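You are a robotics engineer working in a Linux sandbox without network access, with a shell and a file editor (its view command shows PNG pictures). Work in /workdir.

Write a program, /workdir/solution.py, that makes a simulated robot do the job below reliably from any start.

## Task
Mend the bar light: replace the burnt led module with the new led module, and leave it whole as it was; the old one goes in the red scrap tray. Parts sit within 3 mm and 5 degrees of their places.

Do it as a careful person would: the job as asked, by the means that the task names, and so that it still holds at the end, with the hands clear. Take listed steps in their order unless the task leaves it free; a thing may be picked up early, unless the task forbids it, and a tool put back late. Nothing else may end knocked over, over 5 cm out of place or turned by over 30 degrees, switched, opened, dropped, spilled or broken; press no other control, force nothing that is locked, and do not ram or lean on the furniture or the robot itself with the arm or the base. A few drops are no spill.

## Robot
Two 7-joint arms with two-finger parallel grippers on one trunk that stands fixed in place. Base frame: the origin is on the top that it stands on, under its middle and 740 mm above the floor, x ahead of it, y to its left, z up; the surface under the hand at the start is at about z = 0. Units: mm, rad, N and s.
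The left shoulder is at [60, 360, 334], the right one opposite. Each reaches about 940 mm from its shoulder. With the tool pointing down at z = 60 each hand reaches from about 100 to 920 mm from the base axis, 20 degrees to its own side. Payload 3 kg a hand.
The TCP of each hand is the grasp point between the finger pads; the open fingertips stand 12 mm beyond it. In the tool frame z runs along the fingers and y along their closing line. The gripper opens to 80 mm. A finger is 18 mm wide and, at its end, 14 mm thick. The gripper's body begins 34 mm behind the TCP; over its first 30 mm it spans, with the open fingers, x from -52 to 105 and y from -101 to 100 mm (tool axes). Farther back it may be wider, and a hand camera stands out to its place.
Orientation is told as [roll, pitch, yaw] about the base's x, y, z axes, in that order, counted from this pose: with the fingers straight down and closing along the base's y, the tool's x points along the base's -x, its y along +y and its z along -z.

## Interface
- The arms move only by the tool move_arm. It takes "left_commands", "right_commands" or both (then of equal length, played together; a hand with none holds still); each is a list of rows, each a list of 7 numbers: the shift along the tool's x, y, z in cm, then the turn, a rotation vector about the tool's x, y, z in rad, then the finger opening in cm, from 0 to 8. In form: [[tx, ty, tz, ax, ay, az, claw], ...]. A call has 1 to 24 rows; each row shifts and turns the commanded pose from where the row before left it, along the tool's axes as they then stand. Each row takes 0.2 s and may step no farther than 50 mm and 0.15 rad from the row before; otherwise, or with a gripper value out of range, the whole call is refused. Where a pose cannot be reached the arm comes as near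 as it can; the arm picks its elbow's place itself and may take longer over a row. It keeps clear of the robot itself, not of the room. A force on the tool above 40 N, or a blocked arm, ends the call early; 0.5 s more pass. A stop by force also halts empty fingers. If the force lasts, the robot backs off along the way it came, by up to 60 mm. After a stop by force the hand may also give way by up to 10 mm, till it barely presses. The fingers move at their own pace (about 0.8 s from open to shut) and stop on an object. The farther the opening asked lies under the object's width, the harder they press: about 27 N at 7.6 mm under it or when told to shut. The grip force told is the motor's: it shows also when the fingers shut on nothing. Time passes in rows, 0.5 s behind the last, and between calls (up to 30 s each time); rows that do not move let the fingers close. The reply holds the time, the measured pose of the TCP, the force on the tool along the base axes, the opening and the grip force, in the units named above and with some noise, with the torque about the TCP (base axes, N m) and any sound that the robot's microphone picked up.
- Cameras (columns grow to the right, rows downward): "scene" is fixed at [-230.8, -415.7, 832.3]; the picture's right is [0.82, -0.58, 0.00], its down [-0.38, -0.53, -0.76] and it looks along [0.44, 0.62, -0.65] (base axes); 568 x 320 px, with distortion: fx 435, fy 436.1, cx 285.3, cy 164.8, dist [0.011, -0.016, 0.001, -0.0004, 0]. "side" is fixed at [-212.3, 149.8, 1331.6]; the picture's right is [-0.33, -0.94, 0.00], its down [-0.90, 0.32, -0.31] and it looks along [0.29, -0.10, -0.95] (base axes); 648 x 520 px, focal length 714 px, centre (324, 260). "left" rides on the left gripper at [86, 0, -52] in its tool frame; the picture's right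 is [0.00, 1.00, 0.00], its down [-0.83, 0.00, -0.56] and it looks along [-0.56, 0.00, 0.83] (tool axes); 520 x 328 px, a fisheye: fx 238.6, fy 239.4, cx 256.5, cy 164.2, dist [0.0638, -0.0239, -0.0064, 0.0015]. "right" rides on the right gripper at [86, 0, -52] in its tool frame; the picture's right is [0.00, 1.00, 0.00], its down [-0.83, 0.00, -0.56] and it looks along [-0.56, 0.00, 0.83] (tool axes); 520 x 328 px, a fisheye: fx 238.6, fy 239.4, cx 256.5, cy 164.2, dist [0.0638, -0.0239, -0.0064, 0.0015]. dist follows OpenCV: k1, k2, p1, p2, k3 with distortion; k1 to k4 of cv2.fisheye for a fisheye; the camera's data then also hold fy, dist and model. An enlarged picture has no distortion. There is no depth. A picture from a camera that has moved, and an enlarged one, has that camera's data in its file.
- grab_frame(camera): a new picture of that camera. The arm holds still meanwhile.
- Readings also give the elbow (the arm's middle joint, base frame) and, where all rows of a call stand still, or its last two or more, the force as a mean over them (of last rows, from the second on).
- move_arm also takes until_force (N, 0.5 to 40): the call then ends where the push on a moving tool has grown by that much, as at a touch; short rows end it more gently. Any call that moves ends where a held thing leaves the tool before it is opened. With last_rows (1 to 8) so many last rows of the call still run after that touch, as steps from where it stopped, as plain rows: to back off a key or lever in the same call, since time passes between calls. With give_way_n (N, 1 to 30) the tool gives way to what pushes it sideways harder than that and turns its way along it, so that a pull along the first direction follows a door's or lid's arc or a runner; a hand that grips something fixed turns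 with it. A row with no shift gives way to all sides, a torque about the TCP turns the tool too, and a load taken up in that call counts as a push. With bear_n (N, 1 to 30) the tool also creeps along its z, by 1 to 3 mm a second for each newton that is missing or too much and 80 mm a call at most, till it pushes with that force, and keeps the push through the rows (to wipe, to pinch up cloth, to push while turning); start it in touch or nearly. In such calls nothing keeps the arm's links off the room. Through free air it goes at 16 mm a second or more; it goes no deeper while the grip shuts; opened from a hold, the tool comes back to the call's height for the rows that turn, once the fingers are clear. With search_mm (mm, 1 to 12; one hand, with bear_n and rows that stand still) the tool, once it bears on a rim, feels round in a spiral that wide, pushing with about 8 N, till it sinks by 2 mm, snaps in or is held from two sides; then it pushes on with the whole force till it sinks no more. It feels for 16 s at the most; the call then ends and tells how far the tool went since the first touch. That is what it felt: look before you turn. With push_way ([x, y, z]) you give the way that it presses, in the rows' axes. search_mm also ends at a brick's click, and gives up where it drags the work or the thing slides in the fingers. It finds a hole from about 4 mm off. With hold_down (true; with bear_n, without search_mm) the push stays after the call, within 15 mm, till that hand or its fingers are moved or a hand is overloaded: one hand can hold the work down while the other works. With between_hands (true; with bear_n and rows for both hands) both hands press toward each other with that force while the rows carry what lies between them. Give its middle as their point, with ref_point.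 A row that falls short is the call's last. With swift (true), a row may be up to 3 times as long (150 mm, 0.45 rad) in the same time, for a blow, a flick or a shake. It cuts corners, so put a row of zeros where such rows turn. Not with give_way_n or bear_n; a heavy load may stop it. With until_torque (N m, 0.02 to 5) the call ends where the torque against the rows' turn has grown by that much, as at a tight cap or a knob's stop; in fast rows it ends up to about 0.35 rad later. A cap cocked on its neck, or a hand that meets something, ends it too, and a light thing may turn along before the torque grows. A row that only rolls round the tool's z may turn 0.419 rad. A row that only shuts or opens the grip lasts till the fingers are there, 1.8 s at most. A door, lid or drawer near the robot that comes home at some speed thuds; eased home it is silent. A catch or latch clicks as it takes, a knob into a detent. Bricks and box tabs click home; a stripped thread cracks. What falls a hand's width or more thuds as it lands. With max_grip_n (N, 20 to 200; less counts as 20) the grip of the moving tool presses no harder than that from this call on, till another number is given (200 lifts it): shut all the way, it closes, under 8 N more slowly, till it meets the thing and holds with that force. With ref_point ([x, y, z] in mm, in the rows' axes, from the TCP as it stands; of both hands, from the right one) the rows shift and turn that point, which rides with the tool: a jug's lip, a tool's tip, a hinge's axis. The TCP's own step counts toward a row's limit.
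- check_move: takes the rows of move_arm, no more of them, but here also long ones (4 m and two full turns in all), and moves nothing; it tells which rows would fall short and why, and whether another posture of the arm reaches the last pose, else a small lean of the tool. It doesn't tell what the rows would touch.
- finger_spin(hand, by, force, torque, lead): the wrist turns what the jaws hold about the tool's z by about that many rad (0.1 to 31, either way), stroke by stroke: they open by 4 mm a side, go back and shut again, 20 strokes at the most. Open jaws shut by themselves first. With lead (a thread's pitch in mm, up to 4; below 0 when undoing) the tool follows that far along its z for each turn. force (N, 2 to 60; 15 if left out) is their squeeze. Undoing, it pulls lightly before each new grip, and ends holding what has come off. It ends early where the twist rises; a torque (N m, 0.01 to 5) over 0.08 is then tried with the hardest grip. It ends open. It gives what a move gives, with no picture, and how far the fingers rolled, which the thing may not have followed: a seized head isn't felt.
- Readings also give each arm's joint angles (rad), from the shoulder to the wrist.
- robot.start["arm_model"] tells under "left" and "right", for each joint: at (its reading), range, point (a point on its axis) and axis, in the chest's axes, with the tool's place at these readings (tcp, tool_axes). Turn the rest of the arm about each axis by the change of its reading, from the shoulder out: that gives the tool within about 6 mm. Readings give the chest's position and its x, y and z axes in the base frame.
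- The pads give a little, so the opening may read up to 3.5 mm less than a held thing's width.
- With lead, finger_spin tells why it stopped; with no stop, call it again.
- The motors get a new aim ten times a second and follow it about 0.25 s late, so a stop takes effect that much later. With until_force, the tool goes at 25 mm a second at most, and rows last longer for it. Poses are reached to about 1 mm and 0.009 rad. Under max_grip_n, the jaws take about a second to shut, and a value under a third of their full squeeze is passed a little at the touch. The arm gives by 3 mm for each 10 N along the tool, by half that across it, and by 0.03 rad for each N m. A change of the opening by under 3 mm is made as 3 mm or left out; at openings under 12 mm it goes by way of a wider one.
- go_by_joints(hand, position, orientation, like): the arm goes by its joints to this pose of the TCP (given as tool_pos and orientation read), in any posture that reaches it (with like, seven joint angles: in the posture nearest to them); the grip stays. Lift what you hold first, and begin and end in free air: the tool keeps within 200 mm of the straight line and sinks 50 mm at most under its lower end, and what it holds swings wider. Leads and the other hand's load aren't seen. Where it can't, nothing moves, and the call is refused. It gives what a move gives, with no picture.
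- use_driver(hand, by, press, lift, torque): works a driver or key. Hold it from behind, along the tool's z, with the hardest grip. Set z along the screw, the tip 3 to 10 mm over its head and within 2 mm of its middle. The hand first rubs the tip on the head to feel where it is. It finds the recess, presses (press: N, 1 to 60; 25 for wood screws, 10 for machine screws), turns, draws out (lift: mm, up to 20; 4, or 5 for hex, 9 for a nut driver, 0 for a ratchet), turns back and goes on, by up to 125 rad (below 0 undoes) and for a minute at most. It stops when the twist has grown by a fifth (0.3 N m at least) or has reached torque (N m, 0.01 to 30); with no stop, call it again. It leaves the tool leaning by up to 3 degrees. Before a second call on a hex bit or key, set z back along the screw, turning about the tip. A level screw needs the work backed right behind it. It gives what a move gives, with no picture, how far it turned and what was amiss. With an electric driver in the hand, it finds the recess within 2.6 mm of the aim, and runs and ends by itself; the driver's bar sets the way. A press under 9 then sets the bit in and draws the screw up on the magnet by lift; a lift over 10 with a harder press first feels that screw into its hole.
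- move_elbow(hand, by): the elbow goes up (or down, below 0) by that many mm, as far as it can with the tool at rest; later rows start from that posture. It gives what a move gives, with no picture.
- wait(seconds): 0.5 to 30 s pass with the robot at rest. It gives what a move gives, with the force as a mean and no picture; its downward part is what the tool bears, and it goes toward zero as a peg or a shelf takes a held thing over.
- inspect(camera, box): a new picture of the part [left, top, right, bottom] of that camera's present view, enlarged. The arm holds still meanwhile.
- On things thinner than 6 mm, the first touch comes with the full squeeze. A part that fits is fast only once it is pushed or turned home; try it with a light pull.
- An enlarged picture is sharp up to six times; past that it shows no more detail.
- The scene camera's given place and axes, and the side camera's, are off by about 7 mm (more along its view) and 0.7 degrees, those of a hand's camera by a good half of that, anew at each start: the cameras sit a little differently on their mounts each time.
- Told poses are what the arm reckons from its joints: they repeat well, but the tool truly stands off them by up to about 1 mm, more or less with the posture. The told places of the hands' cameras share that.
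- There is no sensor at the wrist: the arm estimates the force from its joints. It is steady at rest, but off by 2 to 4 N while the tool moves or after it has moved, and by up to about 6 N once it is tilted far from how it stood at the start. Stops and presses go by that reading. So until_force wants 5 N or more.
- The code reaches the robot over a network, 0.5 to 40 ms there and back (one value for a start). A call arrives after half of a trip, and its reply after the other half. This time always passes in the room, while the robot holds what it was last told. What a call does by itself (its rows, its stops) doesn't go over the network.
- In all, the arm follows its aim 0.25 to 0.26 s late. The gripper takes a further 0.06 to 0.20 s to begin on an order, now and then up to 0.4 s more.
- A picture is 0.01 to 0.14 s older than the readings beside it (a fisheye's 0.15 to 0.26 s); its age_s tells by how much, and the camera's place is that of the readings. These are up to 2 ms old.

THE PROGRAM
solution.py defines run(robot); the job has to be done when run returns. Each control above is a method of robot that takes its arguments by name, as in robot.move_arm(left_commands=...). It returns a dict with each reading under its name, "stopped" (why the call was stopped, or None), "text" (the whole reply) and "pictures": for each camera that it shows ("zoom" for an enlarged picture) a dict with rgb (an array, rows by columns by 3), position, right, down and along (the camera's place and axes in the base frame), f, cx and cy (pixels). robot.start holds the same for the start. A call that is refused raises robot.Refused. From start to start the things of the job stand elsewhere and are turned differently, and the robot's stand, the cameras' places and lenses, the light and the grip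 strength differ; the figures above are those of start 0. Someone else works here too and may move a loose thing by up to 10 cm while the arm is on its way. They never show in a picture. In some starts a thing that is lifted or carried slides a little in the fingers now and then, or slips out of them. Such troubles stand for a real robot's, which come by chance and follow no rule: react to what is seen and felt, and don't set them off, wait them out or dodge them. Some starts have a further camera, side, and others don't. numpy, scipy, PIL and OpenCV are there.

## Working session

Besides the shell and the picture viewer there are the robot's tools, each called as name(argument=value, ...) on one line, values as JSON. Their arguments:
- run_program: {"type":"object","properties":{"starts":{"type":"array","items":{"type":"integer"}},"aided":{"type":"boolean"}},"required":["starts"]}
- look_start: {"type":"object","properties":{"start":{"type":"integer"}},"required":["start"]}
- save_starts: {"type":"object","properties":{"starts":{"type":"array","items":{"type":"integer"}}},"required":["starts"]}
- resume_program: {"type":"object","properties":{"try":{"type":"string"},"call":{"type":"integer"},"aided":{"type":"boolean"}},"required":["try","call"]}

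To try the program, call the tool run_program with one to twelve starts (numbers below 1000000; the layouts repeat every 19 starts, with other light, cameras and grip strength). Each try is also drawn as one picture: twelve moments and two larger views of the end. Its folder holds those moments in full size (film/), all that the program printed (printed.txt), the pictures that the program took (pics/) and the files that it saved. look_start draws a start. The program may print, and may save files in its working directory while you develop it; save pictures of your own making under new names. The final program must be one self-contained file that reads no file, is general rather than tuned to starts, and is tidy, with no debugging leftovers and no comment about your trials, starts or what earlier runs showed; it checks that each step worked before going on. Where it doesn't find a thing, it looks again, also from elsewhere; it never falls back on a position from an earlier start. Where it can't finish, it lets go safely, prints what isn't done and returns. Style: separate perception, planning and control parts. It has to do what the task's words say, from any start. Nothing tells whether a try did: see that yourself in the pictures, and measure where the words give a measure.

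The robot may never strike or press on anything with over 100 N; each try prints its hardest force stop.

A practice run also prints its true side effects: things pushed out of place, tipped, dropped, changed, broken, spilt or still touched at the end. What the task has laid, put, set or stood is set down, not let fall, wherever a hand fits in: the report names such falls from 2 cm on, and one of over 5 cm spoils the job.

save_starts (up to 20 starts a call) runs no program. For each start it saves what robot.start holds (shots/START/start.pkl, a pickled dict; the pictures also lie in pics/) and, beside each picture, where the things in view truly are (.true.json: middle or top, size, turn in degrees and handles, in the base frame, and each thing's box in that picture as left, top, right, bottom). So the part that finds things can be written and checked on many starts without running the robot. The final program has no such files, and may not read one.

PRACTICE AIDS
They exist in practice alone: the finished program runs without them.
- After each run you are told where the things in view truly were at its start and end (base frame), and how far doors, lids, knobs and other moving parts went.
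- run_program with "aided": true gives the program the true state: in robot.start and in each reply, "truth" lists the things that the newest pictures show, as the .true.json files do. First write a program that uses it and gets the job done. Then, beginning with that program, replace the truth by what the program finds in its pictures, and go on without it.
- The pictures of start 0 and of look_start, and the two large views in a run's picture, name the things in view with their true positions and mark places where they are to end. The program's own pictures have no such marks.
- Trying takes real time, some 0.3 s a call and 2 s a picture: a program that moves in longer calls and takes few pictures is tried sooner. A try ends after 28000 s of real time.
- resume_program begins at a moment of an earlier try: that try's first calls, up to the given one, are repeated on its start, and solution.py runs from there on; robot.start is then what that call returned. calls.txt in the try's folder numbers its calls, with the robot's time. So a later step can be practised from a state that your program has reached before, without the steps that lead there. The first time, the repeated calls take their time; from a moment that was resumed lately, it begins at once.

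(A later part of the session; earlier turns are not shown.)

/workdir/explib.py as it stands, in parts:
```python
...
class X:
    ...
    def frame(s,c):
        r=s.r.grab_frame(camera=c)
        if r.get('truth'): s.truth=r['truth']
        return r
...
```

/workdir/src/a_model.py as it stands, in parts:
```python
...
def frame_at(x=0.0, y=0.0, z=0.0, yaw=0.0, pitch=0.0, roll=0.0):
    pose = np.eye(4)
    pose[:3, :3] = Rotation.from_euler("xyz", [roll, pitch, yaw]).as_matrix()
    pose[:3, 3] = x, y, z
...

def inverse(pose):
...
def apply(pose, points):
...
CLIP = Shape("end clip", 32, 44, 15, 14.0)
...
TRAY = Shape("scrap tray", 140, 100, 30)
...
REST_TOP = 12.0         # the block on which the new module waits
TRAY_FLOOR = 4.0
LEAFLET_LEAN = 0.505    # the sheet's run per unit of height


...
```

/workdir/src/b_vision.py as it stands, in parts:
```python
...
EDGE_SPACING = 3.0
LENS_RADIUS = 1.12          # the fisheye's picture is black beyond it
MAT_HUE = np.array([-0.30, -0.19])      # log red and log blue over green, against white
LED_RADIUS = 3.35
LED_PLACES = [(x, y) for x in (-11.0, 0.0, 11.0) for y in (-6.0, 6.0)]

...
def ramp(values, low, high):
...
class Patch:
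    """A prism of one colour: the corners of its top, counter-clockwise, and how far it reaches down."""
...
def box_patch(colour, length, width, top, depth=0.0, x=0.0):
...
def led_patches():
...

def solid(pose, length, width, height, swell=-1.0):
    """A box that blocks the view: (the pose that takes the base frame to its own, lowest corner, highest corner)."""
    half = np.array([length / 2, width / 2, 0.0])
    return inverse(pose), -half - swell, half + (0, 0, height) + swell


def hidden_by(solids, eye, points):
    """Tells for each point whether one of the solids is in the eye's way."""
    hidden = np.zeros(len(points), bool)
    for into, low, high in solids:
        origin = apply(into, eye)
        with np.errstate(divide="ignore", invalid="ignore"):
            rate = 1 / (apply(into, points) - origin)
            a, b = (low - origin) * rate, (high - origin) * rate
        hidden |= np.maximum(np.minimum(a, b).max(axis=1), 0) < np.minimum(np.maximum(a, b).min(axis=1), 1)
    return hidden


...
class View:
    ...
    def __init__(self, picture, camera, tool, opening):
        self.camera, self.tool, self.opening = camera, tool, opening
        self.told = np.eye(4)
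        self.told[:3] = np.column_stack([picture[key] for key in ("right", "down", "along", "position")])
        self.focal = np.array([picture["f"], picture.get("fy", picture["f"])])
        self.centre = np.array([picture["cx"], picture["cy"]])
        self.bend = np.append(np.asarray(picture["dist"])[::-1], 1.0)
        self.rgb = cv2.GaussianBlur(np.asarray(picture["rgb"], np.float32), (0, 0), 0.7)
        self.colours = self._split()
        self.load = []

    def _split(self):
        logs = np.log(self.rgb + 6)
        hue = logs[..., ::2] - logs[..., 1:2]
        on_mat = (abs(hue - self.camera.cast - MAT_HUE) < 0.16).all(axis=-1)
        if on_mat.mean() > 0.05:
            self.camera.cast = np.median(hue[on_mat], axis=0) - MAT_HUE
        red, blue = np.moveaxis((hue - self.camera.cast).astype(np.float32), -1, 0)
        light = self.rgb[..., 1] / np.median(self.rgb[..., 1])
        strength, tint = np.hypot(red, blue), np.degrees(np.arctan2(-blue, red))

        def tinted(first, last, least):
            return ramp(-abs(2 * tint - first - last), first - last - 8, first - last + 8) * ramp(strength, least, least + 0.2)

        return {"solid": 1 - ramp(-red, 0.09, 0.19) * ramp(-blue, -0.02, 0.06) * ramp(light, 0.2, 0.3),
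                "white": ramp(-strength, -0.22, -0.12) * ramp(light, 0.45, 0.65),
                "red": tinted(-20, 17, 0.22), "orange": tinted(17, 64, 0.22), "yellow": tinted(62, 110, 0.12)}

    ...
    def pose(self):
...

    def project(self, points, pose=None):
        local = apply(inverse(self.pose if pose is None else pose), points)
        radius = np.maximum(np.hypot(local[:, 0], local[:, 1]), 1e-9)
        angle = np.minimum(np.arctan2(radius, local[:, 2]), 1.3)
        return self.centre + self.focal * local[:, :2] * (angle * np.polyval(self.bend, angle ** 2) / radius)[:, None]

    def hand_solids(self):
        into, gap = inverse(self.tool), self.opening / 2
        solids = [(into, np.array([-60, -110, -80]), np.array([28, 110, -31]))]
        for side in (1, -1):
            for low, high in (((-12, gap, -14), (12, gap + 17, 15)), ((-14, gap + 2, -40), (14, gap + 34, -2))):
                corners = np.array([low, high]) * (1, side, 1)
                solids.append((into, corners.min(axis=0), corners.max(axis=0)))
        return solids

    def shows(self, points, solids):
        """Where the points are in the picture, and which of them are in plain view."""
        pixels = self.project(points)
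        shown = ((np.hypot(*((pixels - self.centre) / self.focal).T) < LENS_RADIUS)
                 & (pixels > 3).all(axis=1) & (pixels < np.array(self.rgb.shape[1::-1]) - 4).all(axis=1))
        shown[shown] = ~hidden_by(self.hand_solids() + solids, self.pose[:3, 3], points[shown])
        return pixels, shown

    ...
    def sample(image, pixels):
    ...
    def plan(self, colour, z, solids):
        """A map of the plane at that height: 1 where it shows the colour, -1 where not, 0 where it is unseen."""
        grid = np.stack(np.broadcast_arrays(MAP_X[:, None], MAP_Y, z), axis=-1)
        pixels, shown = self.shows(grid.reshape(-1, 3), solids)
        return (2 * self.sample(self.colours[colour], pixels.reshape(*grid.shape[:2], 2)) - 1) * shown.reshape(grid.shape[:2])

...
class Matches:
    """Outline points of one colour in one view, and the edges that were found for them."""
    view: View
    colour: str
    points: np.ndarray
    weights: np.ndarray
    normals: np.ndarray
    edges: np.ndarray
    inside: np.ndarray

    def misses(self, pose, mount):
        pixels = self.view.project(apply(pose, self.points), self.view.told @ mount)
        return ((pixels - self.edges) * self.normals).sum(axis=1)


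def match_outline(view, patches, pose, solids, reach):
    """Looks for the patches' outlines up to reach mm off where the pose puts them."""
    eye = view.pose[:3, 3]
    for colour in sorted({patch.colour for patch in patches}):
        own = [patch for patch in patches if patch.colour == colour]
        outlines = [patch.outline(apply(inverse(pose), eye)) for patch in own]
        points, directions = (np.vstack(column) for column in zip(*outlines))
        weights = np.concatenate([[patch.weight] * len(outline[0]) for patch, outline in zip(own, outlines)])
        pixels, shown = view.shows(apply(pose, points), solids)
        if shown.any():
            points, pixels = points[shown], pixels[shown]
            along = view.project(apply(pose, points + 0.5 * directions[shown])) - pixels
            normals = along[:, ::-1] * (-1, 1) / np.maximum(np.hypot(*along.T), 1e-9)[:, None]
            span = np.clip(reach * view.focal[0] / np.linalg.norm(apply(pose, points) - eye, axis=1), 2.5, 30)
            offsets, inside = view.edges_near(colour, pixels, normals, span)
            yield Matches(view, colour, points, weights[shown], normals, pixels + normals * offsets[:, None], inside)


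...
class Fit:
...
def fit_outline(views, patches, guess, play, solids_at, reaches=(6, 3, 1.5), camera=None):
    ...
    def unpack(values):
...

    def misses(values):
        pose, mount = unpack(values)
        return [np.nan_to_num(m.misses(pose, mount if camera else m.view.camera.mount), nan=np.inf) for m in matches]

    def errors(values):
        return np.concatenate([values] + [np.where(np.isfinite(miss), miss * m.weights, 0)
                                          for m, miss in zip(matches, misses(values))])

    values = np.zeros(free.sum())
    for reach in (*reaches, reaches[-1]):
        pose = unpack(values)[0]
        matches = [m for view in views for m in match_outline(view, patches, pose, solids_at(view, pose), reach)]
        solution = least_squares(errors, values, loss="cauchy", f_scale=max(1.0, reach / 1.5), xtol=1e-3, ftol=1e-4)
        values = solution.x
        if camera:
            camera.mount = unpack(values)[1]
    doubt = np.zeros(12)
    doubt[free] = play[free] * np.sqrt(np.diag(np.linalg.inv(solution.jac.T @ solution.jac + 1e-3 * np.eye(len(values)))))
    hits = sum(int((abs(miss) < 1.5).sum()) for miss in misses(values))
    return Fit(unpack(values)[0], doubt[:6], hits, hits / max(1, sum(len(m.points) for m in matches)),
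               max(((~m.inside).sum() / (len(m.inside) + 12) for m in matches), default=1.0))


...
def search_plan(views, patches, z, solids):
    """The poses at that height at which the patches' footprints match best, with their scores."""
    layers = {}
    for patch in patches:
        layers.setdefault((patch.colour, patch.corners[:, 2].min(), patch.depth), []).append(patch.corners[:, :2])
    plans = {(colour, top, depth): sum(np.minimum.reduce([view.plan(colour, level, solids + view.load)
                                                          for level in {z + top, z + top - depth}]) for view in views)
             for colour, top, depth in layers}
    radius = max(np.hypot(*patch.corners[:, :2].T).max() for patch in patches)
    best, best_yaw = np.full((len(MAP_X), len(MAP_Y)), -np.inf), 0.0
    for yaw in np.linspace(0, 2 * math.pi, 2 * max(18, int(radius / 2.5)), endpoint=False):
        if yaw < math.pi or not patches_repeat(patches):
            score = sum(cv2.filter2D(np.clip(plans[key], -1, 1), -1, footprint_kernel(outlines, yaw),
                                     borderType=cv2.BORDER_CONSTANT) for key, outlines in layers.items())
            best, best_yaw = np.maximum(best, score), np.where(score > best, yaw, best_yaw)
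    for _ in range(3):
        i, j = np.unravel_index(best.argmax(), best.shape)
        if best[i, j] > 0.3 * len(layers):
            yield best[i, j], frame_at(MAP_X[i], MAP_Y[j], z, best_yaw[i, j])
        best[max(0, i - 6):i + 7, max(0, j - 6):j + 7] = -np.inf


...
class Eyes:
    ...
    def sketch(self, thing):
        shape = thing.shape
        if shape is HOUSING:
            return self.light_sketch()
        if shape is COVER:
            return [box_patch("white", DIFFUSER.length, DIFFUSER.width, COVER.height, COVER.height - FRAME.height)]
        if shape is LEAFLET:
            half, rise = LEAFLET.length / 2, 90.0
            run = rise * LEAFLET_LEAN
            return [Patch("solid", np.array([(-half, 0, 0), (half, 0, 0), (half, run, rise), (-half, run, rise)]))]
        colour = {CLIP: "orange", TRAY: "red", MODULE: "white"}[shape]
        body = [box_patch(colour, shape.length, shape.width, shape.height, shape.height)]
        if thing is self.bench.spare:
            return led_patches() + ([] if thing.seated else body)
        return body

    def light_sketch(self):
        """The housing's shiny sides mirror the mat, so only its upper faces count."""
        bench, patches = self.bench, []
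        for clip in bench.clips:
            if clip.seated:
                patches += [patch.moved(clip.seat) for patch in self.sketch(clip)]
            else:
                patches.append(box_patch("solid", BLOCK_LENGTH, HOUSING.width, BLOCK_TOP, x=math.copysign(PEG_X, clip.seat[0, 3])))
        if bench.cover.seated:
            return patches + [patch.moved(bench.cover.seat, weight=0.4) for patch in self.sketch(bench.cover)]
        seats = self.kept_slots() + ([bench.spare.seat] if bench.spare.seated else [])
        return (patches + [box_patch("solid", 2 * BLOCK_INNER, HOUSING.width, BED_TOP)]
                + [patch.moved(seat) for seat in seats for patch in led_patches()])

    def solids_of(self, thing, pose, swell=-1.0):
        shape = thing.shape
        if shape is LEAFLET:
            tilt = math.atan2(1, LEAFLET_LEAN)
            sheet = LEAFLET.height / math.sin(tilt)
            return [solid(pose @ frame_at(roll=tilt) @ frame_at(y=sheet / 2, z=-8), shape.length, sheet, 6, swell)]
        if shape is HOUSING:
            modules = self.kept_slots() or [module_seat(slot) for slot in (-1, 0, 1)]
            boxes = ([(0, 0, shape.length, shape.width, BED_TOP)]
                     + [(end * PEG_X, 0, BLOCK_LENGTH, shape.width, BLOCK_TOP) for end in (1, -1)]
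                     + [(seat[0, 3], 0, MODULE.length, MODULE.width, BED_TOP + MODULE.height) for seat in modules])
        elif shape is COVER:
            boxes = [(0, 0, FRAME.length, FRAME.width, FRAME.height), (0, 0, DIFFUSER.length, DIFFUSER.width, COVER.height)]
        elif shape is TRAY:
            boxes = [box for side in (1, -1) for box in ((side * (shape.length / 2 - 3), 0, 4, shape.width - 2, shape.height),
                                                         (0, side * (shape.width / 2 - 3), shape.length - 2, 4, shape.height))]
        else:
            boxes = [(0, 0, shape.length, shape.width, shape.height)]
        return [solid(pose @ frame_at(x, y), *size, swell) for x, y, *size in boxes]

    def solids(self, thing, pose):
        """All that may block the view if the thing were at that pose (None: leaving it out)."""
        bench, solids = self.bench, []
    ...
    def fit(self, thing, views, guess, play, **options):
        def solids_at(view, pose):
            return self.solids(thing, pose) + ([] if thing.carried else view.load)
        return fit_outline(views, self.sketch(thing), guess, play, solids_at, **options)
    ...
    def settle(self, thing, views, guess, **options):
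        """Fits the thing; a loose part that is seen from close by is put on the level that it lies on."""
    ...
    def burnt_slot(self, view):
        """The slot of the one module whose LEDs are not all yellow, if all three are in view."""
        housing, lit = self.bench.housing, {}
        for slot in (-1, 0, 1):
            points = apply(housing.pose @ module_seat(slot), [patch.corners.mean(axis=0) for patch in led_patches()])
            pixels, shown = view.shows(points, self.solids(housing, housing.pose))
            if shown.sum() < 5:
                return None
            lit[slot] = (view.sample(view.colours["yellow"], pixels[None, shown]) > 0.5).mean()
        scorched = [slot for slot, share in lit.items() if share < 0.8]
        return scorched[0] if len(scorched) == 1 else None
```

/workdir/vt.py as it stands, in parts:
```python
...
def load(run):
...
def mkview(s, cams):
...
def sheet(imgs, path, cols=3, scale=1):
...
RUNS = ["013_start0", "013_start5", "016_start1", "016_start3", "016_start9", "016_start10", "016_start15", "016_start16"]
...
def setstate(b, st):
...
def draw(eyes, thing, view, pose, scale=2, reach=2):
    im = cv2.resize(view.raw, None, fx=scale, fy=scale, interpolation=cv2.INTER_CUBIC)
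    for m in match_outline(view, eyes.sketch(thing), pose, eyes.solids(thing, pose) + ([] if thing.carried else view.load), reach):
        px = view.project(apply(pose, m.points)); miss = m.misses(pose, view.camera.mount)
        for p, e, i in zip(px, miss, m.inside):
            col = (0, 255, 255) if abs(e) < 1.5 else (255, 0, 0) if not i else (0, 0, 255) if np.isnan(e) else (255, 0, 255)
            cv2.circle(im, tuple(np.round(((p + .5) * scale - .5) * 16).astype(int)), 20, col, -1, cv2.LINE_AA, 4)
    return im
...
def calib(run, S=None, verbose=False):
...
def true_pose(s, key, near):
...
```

View /workdir/v/a.png

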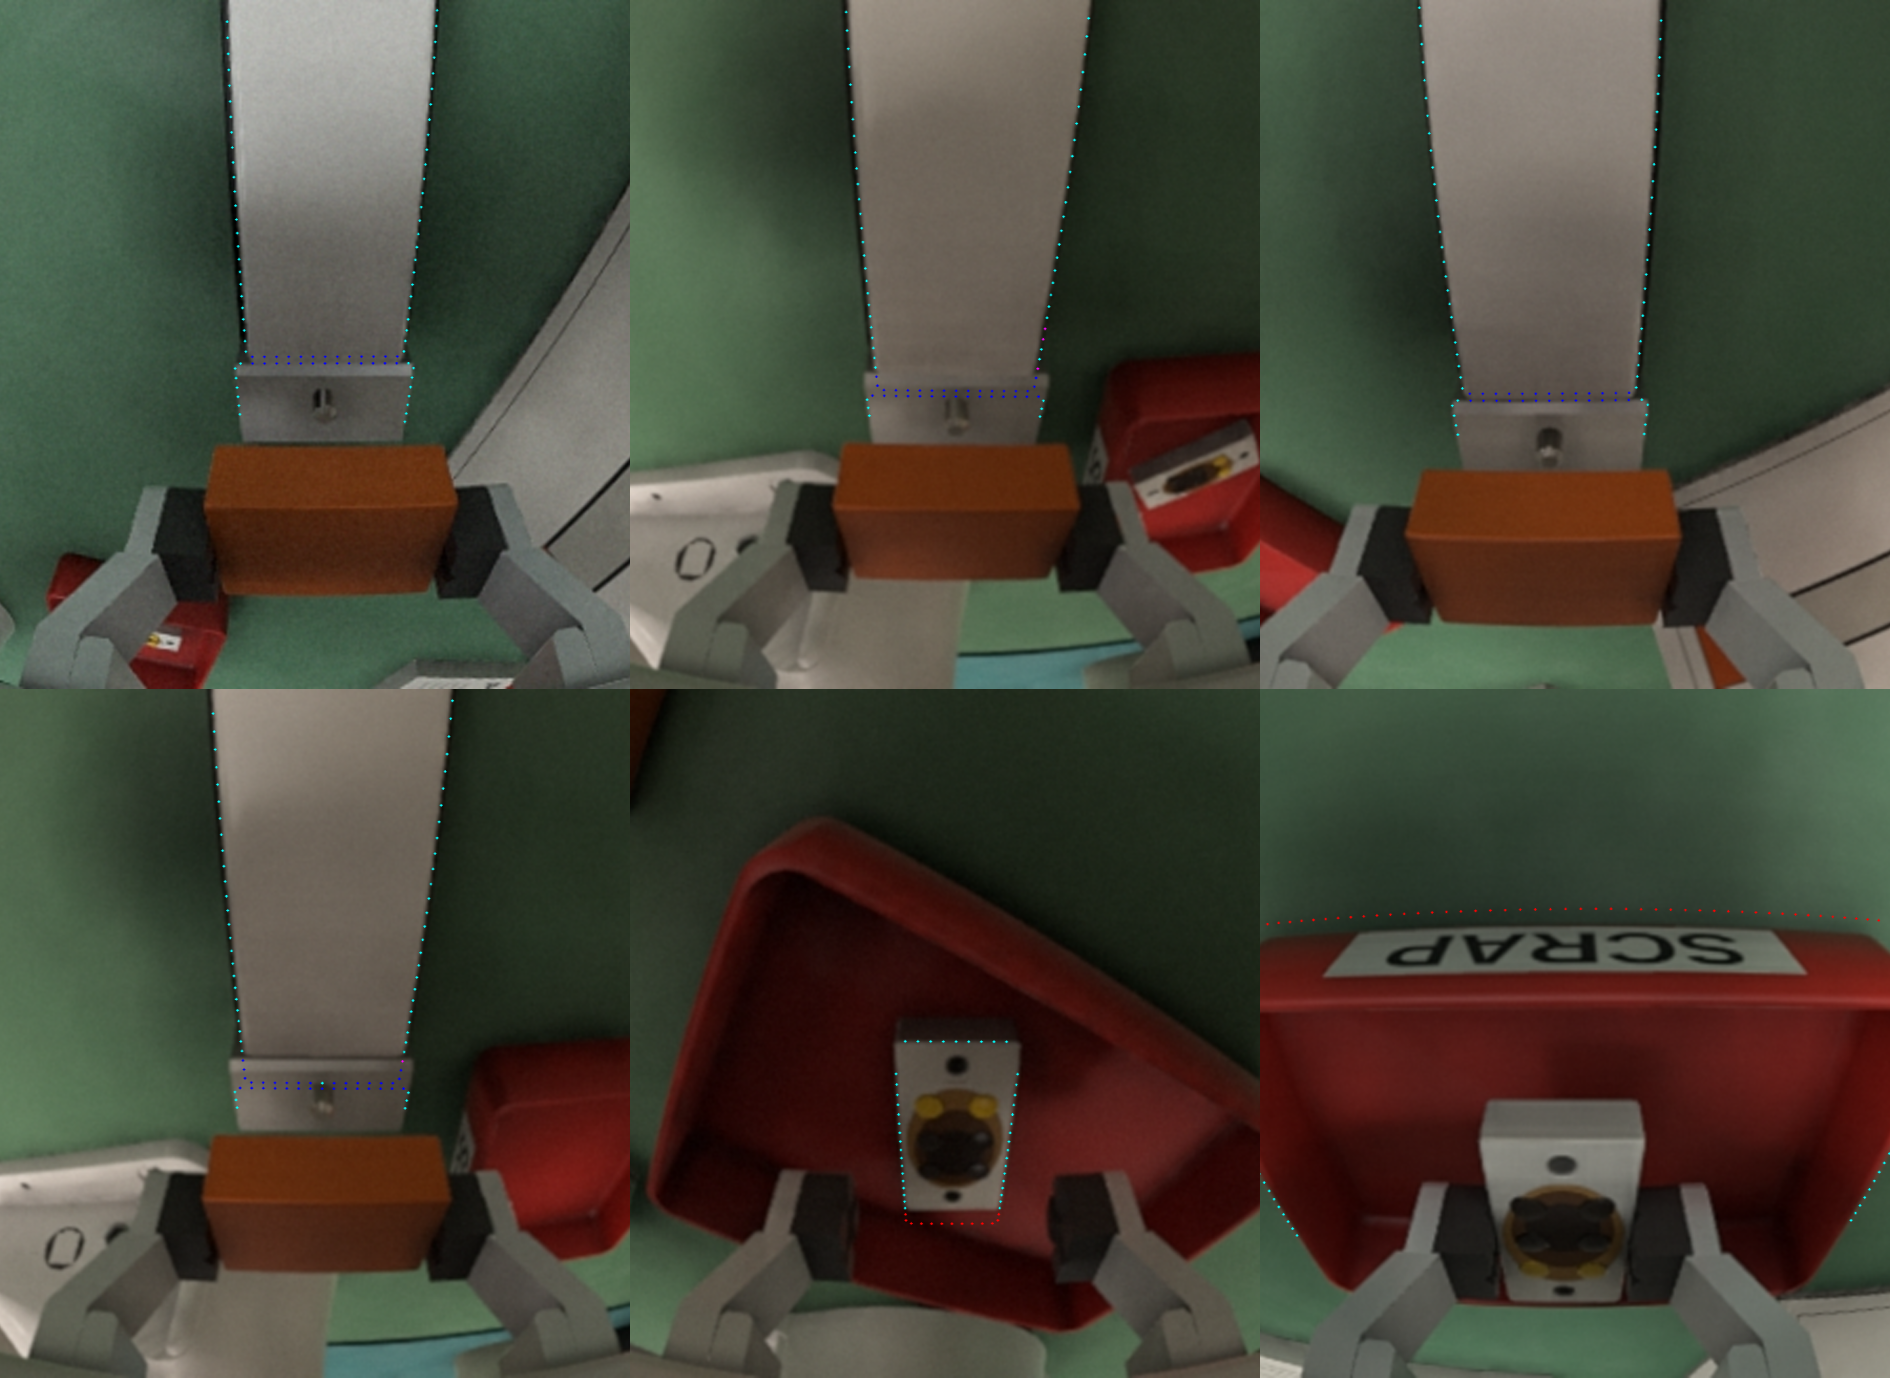

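```bash
cd /workdir && python3 - <<'E'
s=open('src/b_vision.py').read()
old=s[s.index('    def project(self, points, pose=None):'):s.index('    def hand_solids')]
new='''    def project(self, points):
        local = apply(inverse(self.pose), points)
        radius = np.maximum(np.hypot(local[:, 0], local[:, 1]), 1e-9)
        spread = np.interp(np.arctan2(radius, local[:, 2]), LENS_ANGLES, self.spread)
        return self.centre + self.focal * local[:, :2] * (spread / radius)[:, None]

    def rays(self, pixels):
        """The lines of sight through these pixels, in the camera's frame."""
        flat = (pixels - self.centre) / self.focal
        spread = np.maximum(np.hypot(*flat.T), 1e-9)
        angle = np.interp(spread, self.spread, LENS_ANGLES)
        return np.c_[flat * (np.sin(angle) / spread)[:, None], np.cos(angle)]

'''
s=s.replace(old,new)
s=s.replace('''        self.bend = np.append(np.asarray(picture["dist"])[::-1], 1.0)
''','''        self.spread = LENS_ANGLES * np.polyval([*picture["dist"][::-1], 1.0], LENS_ANGLES ** 2)
''')
s=s.replace("LENS_RADIUS = 1.12 ","LENS_ANGLES = np.linspace(0, 1.3, 131)\nLENS_RADIUS = 1.12 ")
old=s[s.index('    normals: np.ndarray\n'):s.index('def match_outline')]
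new='''    directions: np.ndarray
    weights: np.ndarray
    rays: np.ndarray        # to the edges; nan where none was found
    inside: np.ndarray      # whether the colour shows within the outline

    def misses(self, pose, mount):
        """By how many pixels each edge lies off the line through its point."""
        local = inverse(self.view.told @ mount) @ pose
        normals = np.cross(apply(local, self.points), self.directions @ local[:3, :3].T)
        return self.view.focal[0] * (normals * self.rays).sum(axis=1) / np.linalg.norm(normals, axis=1)


'''
s=s.replace('    weights: np.ndarray\n'+old,new)
s=s.replace("yield Matches(view, colour, points, weights[shown], normals, pixels + normals * offsets[:, None], inside)",
 "yield Matches(view, colour, points, directions[shown], weights[shown],\n                          view.rays(pixels + normals * offsets[:, None]), inside)")
s=s.replace('''        return {"solid": 1 - ramp(-red, 0.09, 0.19) * ramp(-blue, -0.02, 0.06) * ramp(light, 0.2, 0.3),
''','''        off_mat = 1 - ramp(-red, 0.09, 0.19) * ramp(-blue, -0.02, 0.06) * ramp(light, 0.2, 0.3)
        return {"solid": off_mat, "grey": off_mat * ramp(-strength, -0.5, -0.38),
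''')
old=s[s.index('        colour = {CLIP: "orange"'):s.index('    def light_sketch')]
new='''        if shape is TRAY:
            return [box_patch("red", shape.length, shape.width, shape.height),
                    box_patch("solid", shape.length - 2 * TRAY_TAPER, shape.width - 2 * TRAY_TAPER, 0.0)]
        if thing is self.bench.spare:
            body = box_patch("white", shape.length, shape.width, shape.height, shape.height)
            return led_patches() + [body] * (not thing.seated)
        return [box_patch("orange" if shape is CLIP else "grey", shape.length, shape.width, shape.height, shape.height)]

'''
s=s.replace(old,new)
old=s[s.index('        elif shape is TRAY:\n            boxes'):s.index('        else:\n            boxes = [(0, 0, shape.length')]
new='''        elif shape is TRAY:
            length, width = shape.length - 2 * TRAY_TAPER, shape.width - 2 * TRAY_TAPER
            boxes = [(0, 0, length, width, TRAY_FLOOR)] + [
                wall for side in (1, -1) for wall in ((side * (length / 2 - 2), 0, 4, width, shape.height),
                                                      (0, side * (width / 2 - 2), length, 4, shape.height))]
'''
s=s.replace(old,new)
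open('src/b_vision.py','w').write(s)
s=open('src/a_model.py').read()
s=s.replace("TRAY_FLOOR = 4.0\n","TRAY_FLOOR = 4.0\nTRAY_TAPER = 4.0\n")
open('src/a_model.py','w').write(s)
E
cat > /tmp/t7.py <<'E'
exec(open('/workdir/vt.py').read())
import collections
if len(sys.argv)>1: exec(sys.argv[1])
allerr=[]
for run in RUNS:
    S=load(run); eyes,out=calib(run,S); b=eyes.bench; E=collections.defaultdict(list)
    for s in S:
        st=s["state"]
        if "survey" in s["stack"] or st["held"] or "sight" not in s["stack"]: continue
        names=setstate(b,st); v=mkview(s,eyes.cameras)
        for key,thing in names.items():
            if key not in("housing","clip0","clip1","spare") or thing.seated: continue
            tp=true_pose(s,key,thing.pose)
            if tp is None: continue
            pt=np.zeros(3)
            if key=="housing":
                c=[c for c in b.clips+[b.burnt] if c.seated and c.pose is not None and np.hypot(*(c.pose[:2,3]-v.tool[:2,3]))<10]
                if not c: continue
                pt=c[0].seat[:3,3]
                if tp[:2,0]@thing.pose[:2,0]<0: tp=tp@frame_at(yaw=math.pi)
            elif np.hypot(*(tp[:2,3]-v.tool[:2,3]))>30: continue
            f=eyes.settle(thing,[v],thing.pose)
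            e=inverse(v.tool)[:3,:3]@(apply(f.pose,pt)-apply(tp,pt)); E[s["cam"]].append(e[:2])
    for k,e in E.items():
        print(run,k,np.round(np.mean(e,0),1),"x:",np.round(np.array(e)[:,0],1)); allerr.append(np.mean(e,0))
print("rms",np.sqrt((np.array(allerr)**2).mean(0)).round(2))
E
python3 /tmp/t7.py
```

```text
013_start0 left [0.1 0.3] x: [-0.6  0.5  0.3]
013_start0 right [-1.1 -0.2] x: [-1.  -0.9 -1.2]
013_start5 left [-0.9 -0.5] x: [-1.3 -0.6]
016_start1 left [-0.7  0.5] x: [-1.1 -0.2]
016_start3 left [-0.8 -0.6] x: [-1.2 -0.9 -0.1 -0.8 -0.7]
016_start3 right [-3.2  1.3] x: [-3.2 -3.2]
016_start9 right [-0.5  0.1] x: [-0.4 -1.5 -0.1 -0.3 -0.2 -0.4]
016_start10 left [-0.3 -0.7] x: [-0.3]
016_start10 right [-1.2  0.4] x: [-1.2]
016_start15 right [ 0.1 -0.3] x: [ 0.2  0.   0.8 -0.4  0.1  0.2 -0.1  0.1]
016_start16 left [-1.  -0.4] x: [-1.]
016_start16 right [-1.7 -1.2] x: [-1.7]
rms [1.25 0.65]
```

```bash
cd /workdir && cat > /tmp/t8.py <<'E'
exec(open('/workdir/vt.py').read())
tiles=[]
for run in RUNS[:4]:
    S=load(run); eyes,out=calib(run,S)
    for name in ("right","left"):
        v=out[name][0][1 if run!="013_start0" else 3]
        # rectify plane x=+9 : y 30..80, z -25..20
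        ys,zs=np.meshgrid(np.arange(32,76,0.1),np.arange(18,-22,-0.1))
        for side in (1,-1):
            P=np.stack([9+0*ys,side*ys,zs],-1).reshape(-1,3)
            im=v.sample(v.raw,v.project(apply(v.tool,P)).reshape(*ys.shape,2)).astype(float)*1.5
            im=np.ascontiguousarray(im)
            for y in range(35,76,5): im[::4,int((y-32)*10)]=(255,255,0) if y%10==0 else (120,120,0)
            for z in (12,6,0,-6,-12): im[int((18-z)*10),::4]=(255,255,0)
            tiles.append(im)
sheet(tiles,"/workdir/v/a.png",4,1)
E
python3 /tmp/t8.py
```

```text
(no output)
```

View /workdir/v/a.png

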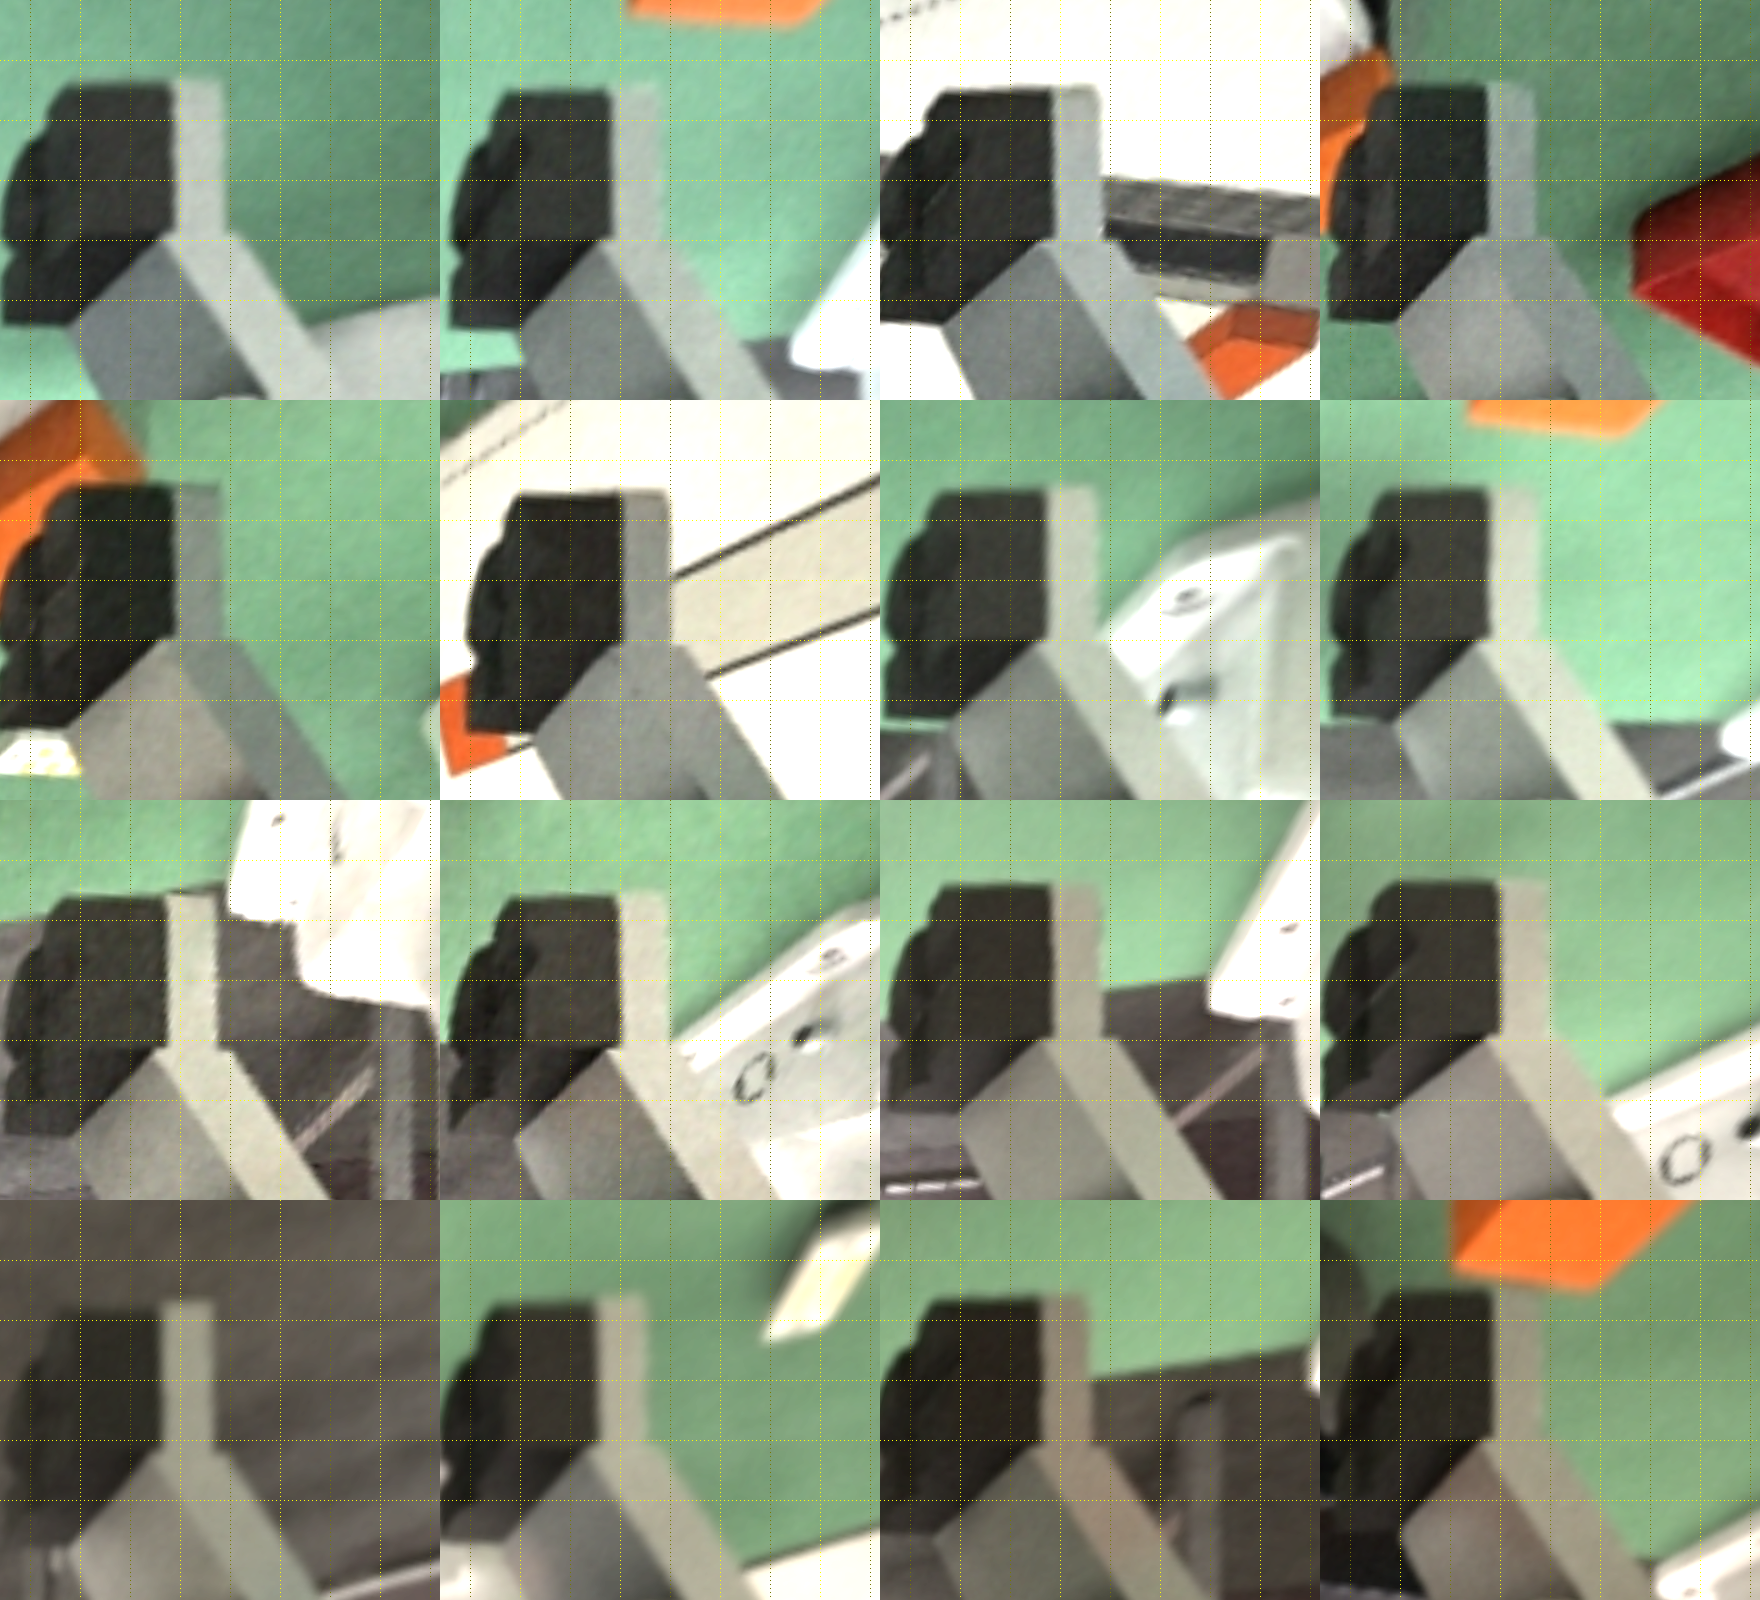

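```bash
cd /workdir && python3 - <<'E'
s=open('src/b_vision.py').read()
s=s.replace('''def solid(pose, length''','''def pad_patches(opening):
    """The corner of each finger's black pad that faces the camera, in the tool's frame."""
    outer = opening / 2 + PAD_THICKNESS
    return [Patch("black", np.array([(9, side * y, z) for y, z in ((outer - 9, PAD_TIP), (outer, -5), (outer, PAD_TIP))][::side]),
                  weight=PADW) for side in (1, -1)]


def solid(pose, length''')
s=s.replace("LED_RADIUS = 3.35\n","PAD_THICKNESS = 9.3\nPAD_TIP = 9.2\nPADW = 3.0\nLED_RADIUS = 3.35\n")
s=s.replace('''                "white": ramp(''','''                "black": ramp(-light, -0.62, -0.47),
                "white": ramp(''')
s=s.replace("~hidden_by(self.hand_solids() + solids,","~hidden_by(solids,")
s=s.replace('''        self.load = []
''','''        self.hand = hand_solids(tool, opening)
        self.load = []
''')
old=s[s.index('    def hand_solids(self)'):s.index('    def shows(')]
s=s.replace(old,'')
s=s.replace('''def hidden_by(''','''def hand_solids(tool, opening):
    into, gap = inverse(tool), opening / 2
    solids = [(into, np.array([-60, -110, -80]), np.array([28, 110, -31]))]
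    for side in (1, -1):
        for low, high in (((-11, gap - 1, -8), (11, gap + 16, 12)), ((-11, gap + 6, -40), (11, gap + 32, -4))):
            corners = np.array([low, high]) * (1, side, 1)
            solids.append((into, corners.min(axis=0), corners.max(axis=0)))
    return solids


def hidden_by(''')
s=s.replace("pixels, shown = self.shows(grid.reshape(-1, 3), solids)","pixels, shown = self.shows(grid.reshape(-1, 3), self.hand + self.load + solids)")
s=s.replace("view.plan(colour, level, solids + view.load)","view.plan(colour, level, solids)")
s=s.replace("return self.solids(thing, pose) + ([] if thing.carried else view.load)","return self.solids(thing, pose) + view.hand + ([] if thing.carried else view.load)")
s=s.replace("view.shows(points, self.solids(housing, housing.pose))","view.shows(points, self.solids(housing, housing.pose) + view.hand)")
old=s[s.index('    def misses(values):'):s.index('    doubt = np.zeros(12)')]
new='''    def misses(values):
        pose, mount = unpack(values)
        return ([m.misses(pose, mount if camera else m.view.camera.mount) for m in matches]
                + [m.misses(m.view.tool, mount) for m in pads])

    def errors(values):
        return np.concatenate([values] + [np.nan_to_num(miss) * m.weights for m, miss in zip(matches + pads, misses(values))])

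    values = np.zeros(free.sum())
    for reach in (*reaches, reaches[-1]):
        pose = unpack(values)[0]
        matches = [m for view in views for m in match_outline(view, patches, pose, solids_at(view, pose), reach)]
        pads = [m for view in views if camera and reach <= 3
                for m in match_outline(view, pad_patches(view.opening), view.tool, [], reach)]
        solution = least_squares(errors, values, loss="cauchy", f_scale=max(1.0, reach / 1.5), xtol=1e-3, ftol=1e-4)
        values = solution.x
        if camera:
            camera.mount = unpack(values)[1]
'''
s=s.replace(old,new)
s=s.replace("for miss in misses(values))\n    return Fit","for miss in misses(values)[:len(matches)])\n    return Fit")
open('src/b_vision.py','w').write(s)
s=open('vt.py').read()
s=s.replace("eyes.solids(thing, pose) + ([]","eyes.solids(thing, pose) + view.hand + ([]")
open('vt.py','w').write(s)
E
cat > /tmp/t9.py <<'E'
exec(open('/workdir/vt.py').read())
if len(sys.argv)>1: exec(sys.argv[1])
for run in RUNS:
    eyes,out=calib(run,verbose=True)
    for name,(vs,f) in out.items():
        ms=[m for v in vs for m in match_outline(v,pad_patches(v.opening),v.tool,[],1.5)]
        M=np.array([m.misses(m.view.tool,m.view.camera.mount) for m in ms if len(m.points)==len(ms[0].points)])
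        import warnings; warnings.simplefilter("ignore")
        if run in RUNS[:2]: print("    ",np.round(np.nanmedian(M,0),1).tolist())
E
python3 /tmp/t9.py; python3 /tmp/t7.py
```

```text
013_start0 right 4 hits 843 sup 0.98 wrong 0.03 doubt [0.12 0.09 0.  ] err [-0.4  0.9  0.   0.4] mount [-2.4  2.4 -0.1] [ 0.16  0.05 -0.13] 0.2s
013_start0 left 4 hits 838 sup 0.97 wrong 0.02 doubt [0.11 0.09 0.  ] err [0.3 0.5 0.  0.2] mount [-5.1  3.1  1.1] [ 0.21  0.54 -0.23] 0.2s
     [nan, nan, nan, nan, nan, nan, 0.1, 0.1, -0.2, -0.0, -0.2, 0.3, 0.2, 0.2, -1.5, -1.4, -1.3, -1.0, -1.0, nan, nan, nan, nan, nan, nan, -0.5, 0.2, -0.6]
     [nan, nan, nan, nan, nan, nan, 0.1, 0.0, 0.1, -0.1, -0.1, 0.4, 0.2, -0.0, -0.1, -0.0, -0.1, -0.1, 0.1, nan, nan, nan, nan, nan, nan, 0.1, 0.1, 0.3]
013_start5 right 4 hits 849 sup 0.98 wrong 0.02 doubt [0.12 0.1  0.  ] err [1.3 0.6 0.  0.3] mount [-6.2  1.  -2. ] [ 0.03  0.72 -0.22] 0.2s
013_start5 left 4 hits 859 sup 0.98 wrong 0.02 doubt [0.11 0.09 0.  ] err [0.1 0.3 0.  0.1] mount [-1.1 -1.8 -1.9] [ 0.2  -0.09 -0.56] 0.2s
     [nan, nan, nan, nan, nan, nan, 0.3, 0.4, 0.3, 0.3, 0.2, -0.1, 0.1, -0.1, 0.2, 0.2, 0.1, 0.4, 0.3, nan, nan, nan, nan, nan, nan, -0.6, -0.4, -0.3]
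     [nan, nan, nan, nan, nan, nan, 0.1, 0.1, -0.1, -0.1, -0.3, 0.2, 0.0, -0.1, -0.2, -0.0, -0.1, -0.1, -0.1, nan, nan, nan, nan, nan, nan, -0.1, 0.1, 0.0]
016_start1 right 4 hits 857 sup 0.95 wrong 0.02 doubt [0.19 0.17 0.  ] err [-0.2 -0.1  0.   0.2] mount [ 3.   0.2 -1.2] [-0.24 -0.31 -0.2 ] 0.2s
016_start1 left 4 hits 862 sup 0.99 wrong 0.02 doubt [0.09 0.08 0.  ] err [ 0.3 -0.   0.   0.5] mount [3.6 0.8 7. ] [ 0.31  0.33 -0.17] 0.2s
016_start3 right 4 hits 848 sup 0.95 wrong 0.03 doubt [0.21 0.19 0.  ] err [-0.3 -1.2  0.   0.2] mount [  1.    1.4 -10.2] [-0.66  0.5  -0.18] 0.2s
016_start3 left 4 hits 848 sup 0.96 wrong 0.05 doubt [0.12 0.1  0.  ] err [ 0.1 -0.6  0.   0.2] mount [-2.9  2.3 -3.2] [ 0.21 -0.12 -0.52] 0.2s
016_start9 right 4 hits 843 sup 0.97 wrong 0.03 doubt [0.1 0.1 0. ] err [ 0.8 -0.1  0.  -0.3] mount [-0.7 -4.7  3.6] [ 0.51  0.48 -0.16] 0.2s
016_start9 left 4 hits 842 sup 0.94 wrong 0.03 doubt [0.22 0.21 0.  ] err [ 0.9 -0.7  0.  -0.1] mount [0.4 1.1 3.6] [-0.39 -0.21 -0.4 ] 0.2s
016_start10 right 4 hits 866 sup 0.99 wrong 0.03 doubt [0.08 0.08 0.  ] err [-0.4 -0.4  0.   0.3] mount [-7.2 -0.4  8.3] [-0.18  0.37 -0.05] 0.2s
016_start10 left 4 hits 849 sup 0.97 wrong 0.02 doubt [0.11 0.09 0.  ] err [-0.3 -0.8  0.  -0.1] mount [-3.8  1.2  5.8] [-0.42  0.08  0.17] 0.2s
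016_start15 right 4 hits 835 sup 0.96 wrong 0.04 doubt [0.1  0.09 0.  ] err [ 0.6  0.2  0.  -0.2] mount [-0.4  1.  12.3] [0.16 0.39 0.21] 0.2s
016_start15 left 4 hits 835 sup 0.94 wrong 0.03 doubt [0.2  0.19 0.  ] err [ 0.5 -0.4  0.  -0.1] mount [-6.8  2.4 -8.2] [-0.28  0.67 -0.25] 0.2s
016_start16 right 4 hits 848 sup 0.99 wrong 0.02 doubt [0.12 0.1  0.  ] err [-0.2  1.1  0.  -0.1] mount [ 2.8 -1.9  6.8] [0.25 0.14 0.12] 0.2s
016_start16 left 4 hits 867 sup 0.97 wrong 0.04 doubt [0.21 0.2  0.  ] err [ 0.6  1.2  0.  -0.1] mount [ 2.  -0.7  5.4] [-0.05  0.07 -0.07] 0.2s
013_start0 left [-0.3  0.3] x: [-1.   0.2 -0. ]
013_start0 right [-0.9 -0.3] x: [-0.8 -0.8 -1.1]
013_start5 left [-0.8 -0.1] x: [-1.2 -0.5]
016_start1 left [-1.   0.6] x: [-1.5 -0.5]
016_start3 left [-0.4 -0.1] x: [-0.9 -0.6  0.1 -0.5 -0.4]
016_start3 right [-1.4  1.6] x: [-1.2 -1.5]
016_start9 right [-1.1 -0.3] x: [-1.1 -2.2 -0.6 -0.9 -0.8 -1.1]
016_start10 left [-0.3 -0.8] x: [-0.3]
016_start10 right [-1.1  0.5] x: [-1.1]
016_start15 right [-0.2 -0.6] x: [-0.1 -0.3  0.5 -0.7 -0.2 -0.1 -0.4 -0.2]
016_start16 left [-1.9  1. ] x: [-1.9]
016_start16 right [-1.8 -0.9] x: [-1.8]
rms [1.09 0.72]
```

```bash
cd /workdir && cat > /tmp/t7.py <<'E'
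exec(open('/workdir/vt.py').read())
import collections
if len(sys.argv)>1: exec(sys.argv[1])
E=collections.defaultdict(list)
for run in RUNS:
    S=load(run); eyes,out=calib(run,S); b=eyes.bench
    for s in S:
        st=s["state"]
        if "survey" in s["stack"]: continue
        names=setstate(b,st); v=mkview(s,eyes.cameras)
        if st["held"]:
            key=st["held"]; thing=names[key]; g=v.tool@st["in_hand"]; tp=true_pose(s,key,g)
            if tp is None or key=="burnt" or "pick/look" not in s["stack"] or run=="016_start10": continue
            f=eyes.fit(thing,[v],g,IN_FINGERS)
            if f.sound: E["held "+key[:4]].append([*(inverse(v.tool)[:3,:3]@(f.pose[:3,3]-tp[:3,3])),0,0])
            continue
        if "sight" not in s["stack"]: continue
        for key,thing in names.items():
            if key not in("housing","clip0","clip1","spare") or thing.seated: continue
            tp=true_pose(s,key,thing.pose)
            if tp is None: continue
            pt=np.zeros(3); label=key[:4]
            if key=="housing":
                c=[c for c in b.clips+[b.burnt] if c.seated and c.pose is not None and np.hypot(*(c.pose[:2,3]-v.tool[:2,3]))<10]
                if not c: continue
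                pt=c[0].seat[:3,3]; label+=c[0].label
                if tp[:2,0]@thing.pose[:2,0]<0: tp=tp@frame_at(yaw=math.pi)
            elif np.hypot(*(tp[:2,3]-v.tool[:2,3]))>30: continue
            f=eyes.settle(thing,[v],thing.pose); g=eyes.fit(thing,[v],f.pose,ANY_HEIGHT)
            e=inverse(v.tool)[:3,:3]@(apply(f.pose,pt)-apply(tp,pt)); e2=inverse(v.tool)[:3,:3]@(apply(g.pose,pt)-apply(tp,pt))
            E[label].append([*e,e2[0],e2[2]])
for k,e in sorted(E.items()): print(f"{k:18}",len(e),"mean",np.round(np.mean(e,0),2),"sd",np.round(np.std(e,0),2))
E
python3 /tmp/t7.py; python3 /tmp/t7.py "PAD_TIP=9.7";  python3 /tmp/t7.py "PADW=0"
```

```text
clip               7 mean [-0.77 -0.01  0.55 -1.55  1.49] sd [0.47 0.95 0.08 0.6  0.33]
held clip          20 mean [-1.59 -0.11  0.77  0.    0.  ] sd [0.6  0.51 0.47 0.   0.  ]
held cove          9 mean [-0.18 -0.1   1.05  0.    0.  ] sd [0.52 0.53 0.36 0.   0.  ]
held spar          8 mean [-1.65 -0.6   0.52  0.    0.  ] sd [0.47 0.55 0.46 0.   0.  ]
housburnt module   4 mean [ 0.05 -0.09  0.    0.01  0.13] sd [0.4  0.22 0.   0.3  0.29]
housend clip       16 mean [-0.99  0.01  0.06 -1.65  0.81] sd [0.61 0.61 0.14 0.5  0.34]
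spar               8 mean [-0.58 -0.4   0.02 -1.25  0.72] sd [0.38 0.68 0.05 0.4  0.31]
clip               7 mean [-0.43 -0.05  0.53 -1.45  1.74] sd [0.42 0.87 0.05 0.51 0.25]
held clip          20 mean [-1.48 -0.14  1.04  0.    0.  ] sd [0.61 0.48 0.42 0.   0.  ]
held cove          9 mean [-0.18 -0.1   1.32  0.    0.  ] sd [0.53 0.51 0.28 0.   0.  ]
held spar          8 mean [-1.44 -0.62  0.6   0.    0.  ] sd [0.41 0.47 0.39 0.   0.  ]
housburnt module   4 mean [ 0.25 -0.09  0.    0.1   0.33] sd [0.37 0.22 0.   0.34 0.14]
housend clip       16 mean [-0.67  0.01  0.05 -1.59  1.08] sd [0.55 0.59 0.11 0.54 0.33]
spar               8 mean [-0.32 -0.43  0.01 -1.06  0.78] sd [0.28 0.61 0.03 0.33 0.25]
clip               7 mean [-0.89 -0.04  0.54 -1.75  1.56] sd [1.05 0.86 0.04 1.13 0.26]
held clip          20 mean [-1.62 -0.21  0.92  0.    0.  ] sd [0.9  0.51 0.36 0.   0.  ]
held cove          9 mean [-0.14 -0.06  1.14  0.    0.  ] sd [0.52 0.56 0.23 0.   0.  ]
held spar          8 mean [-1.6  -0.31  0.5   0.    0.  ] sd [0.91 0.34 0.34 0.   0.  ]
housburnt module   4 mean [ 0.28 -0.03 -0.    0.19  0.18] sd [0.4  0.29 0.   0.34 0.24]
housend clip       16 mean [-0.8  -0.1   0.05 -1.57  0.9 ] sd [0.54 0.62 0.11 0.58 0.28]
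spar               8 mean [-0.58 -0.15  0.05 -1.22  0.71] sd [1.03 0.54 0.12 1.08 0.26]
```

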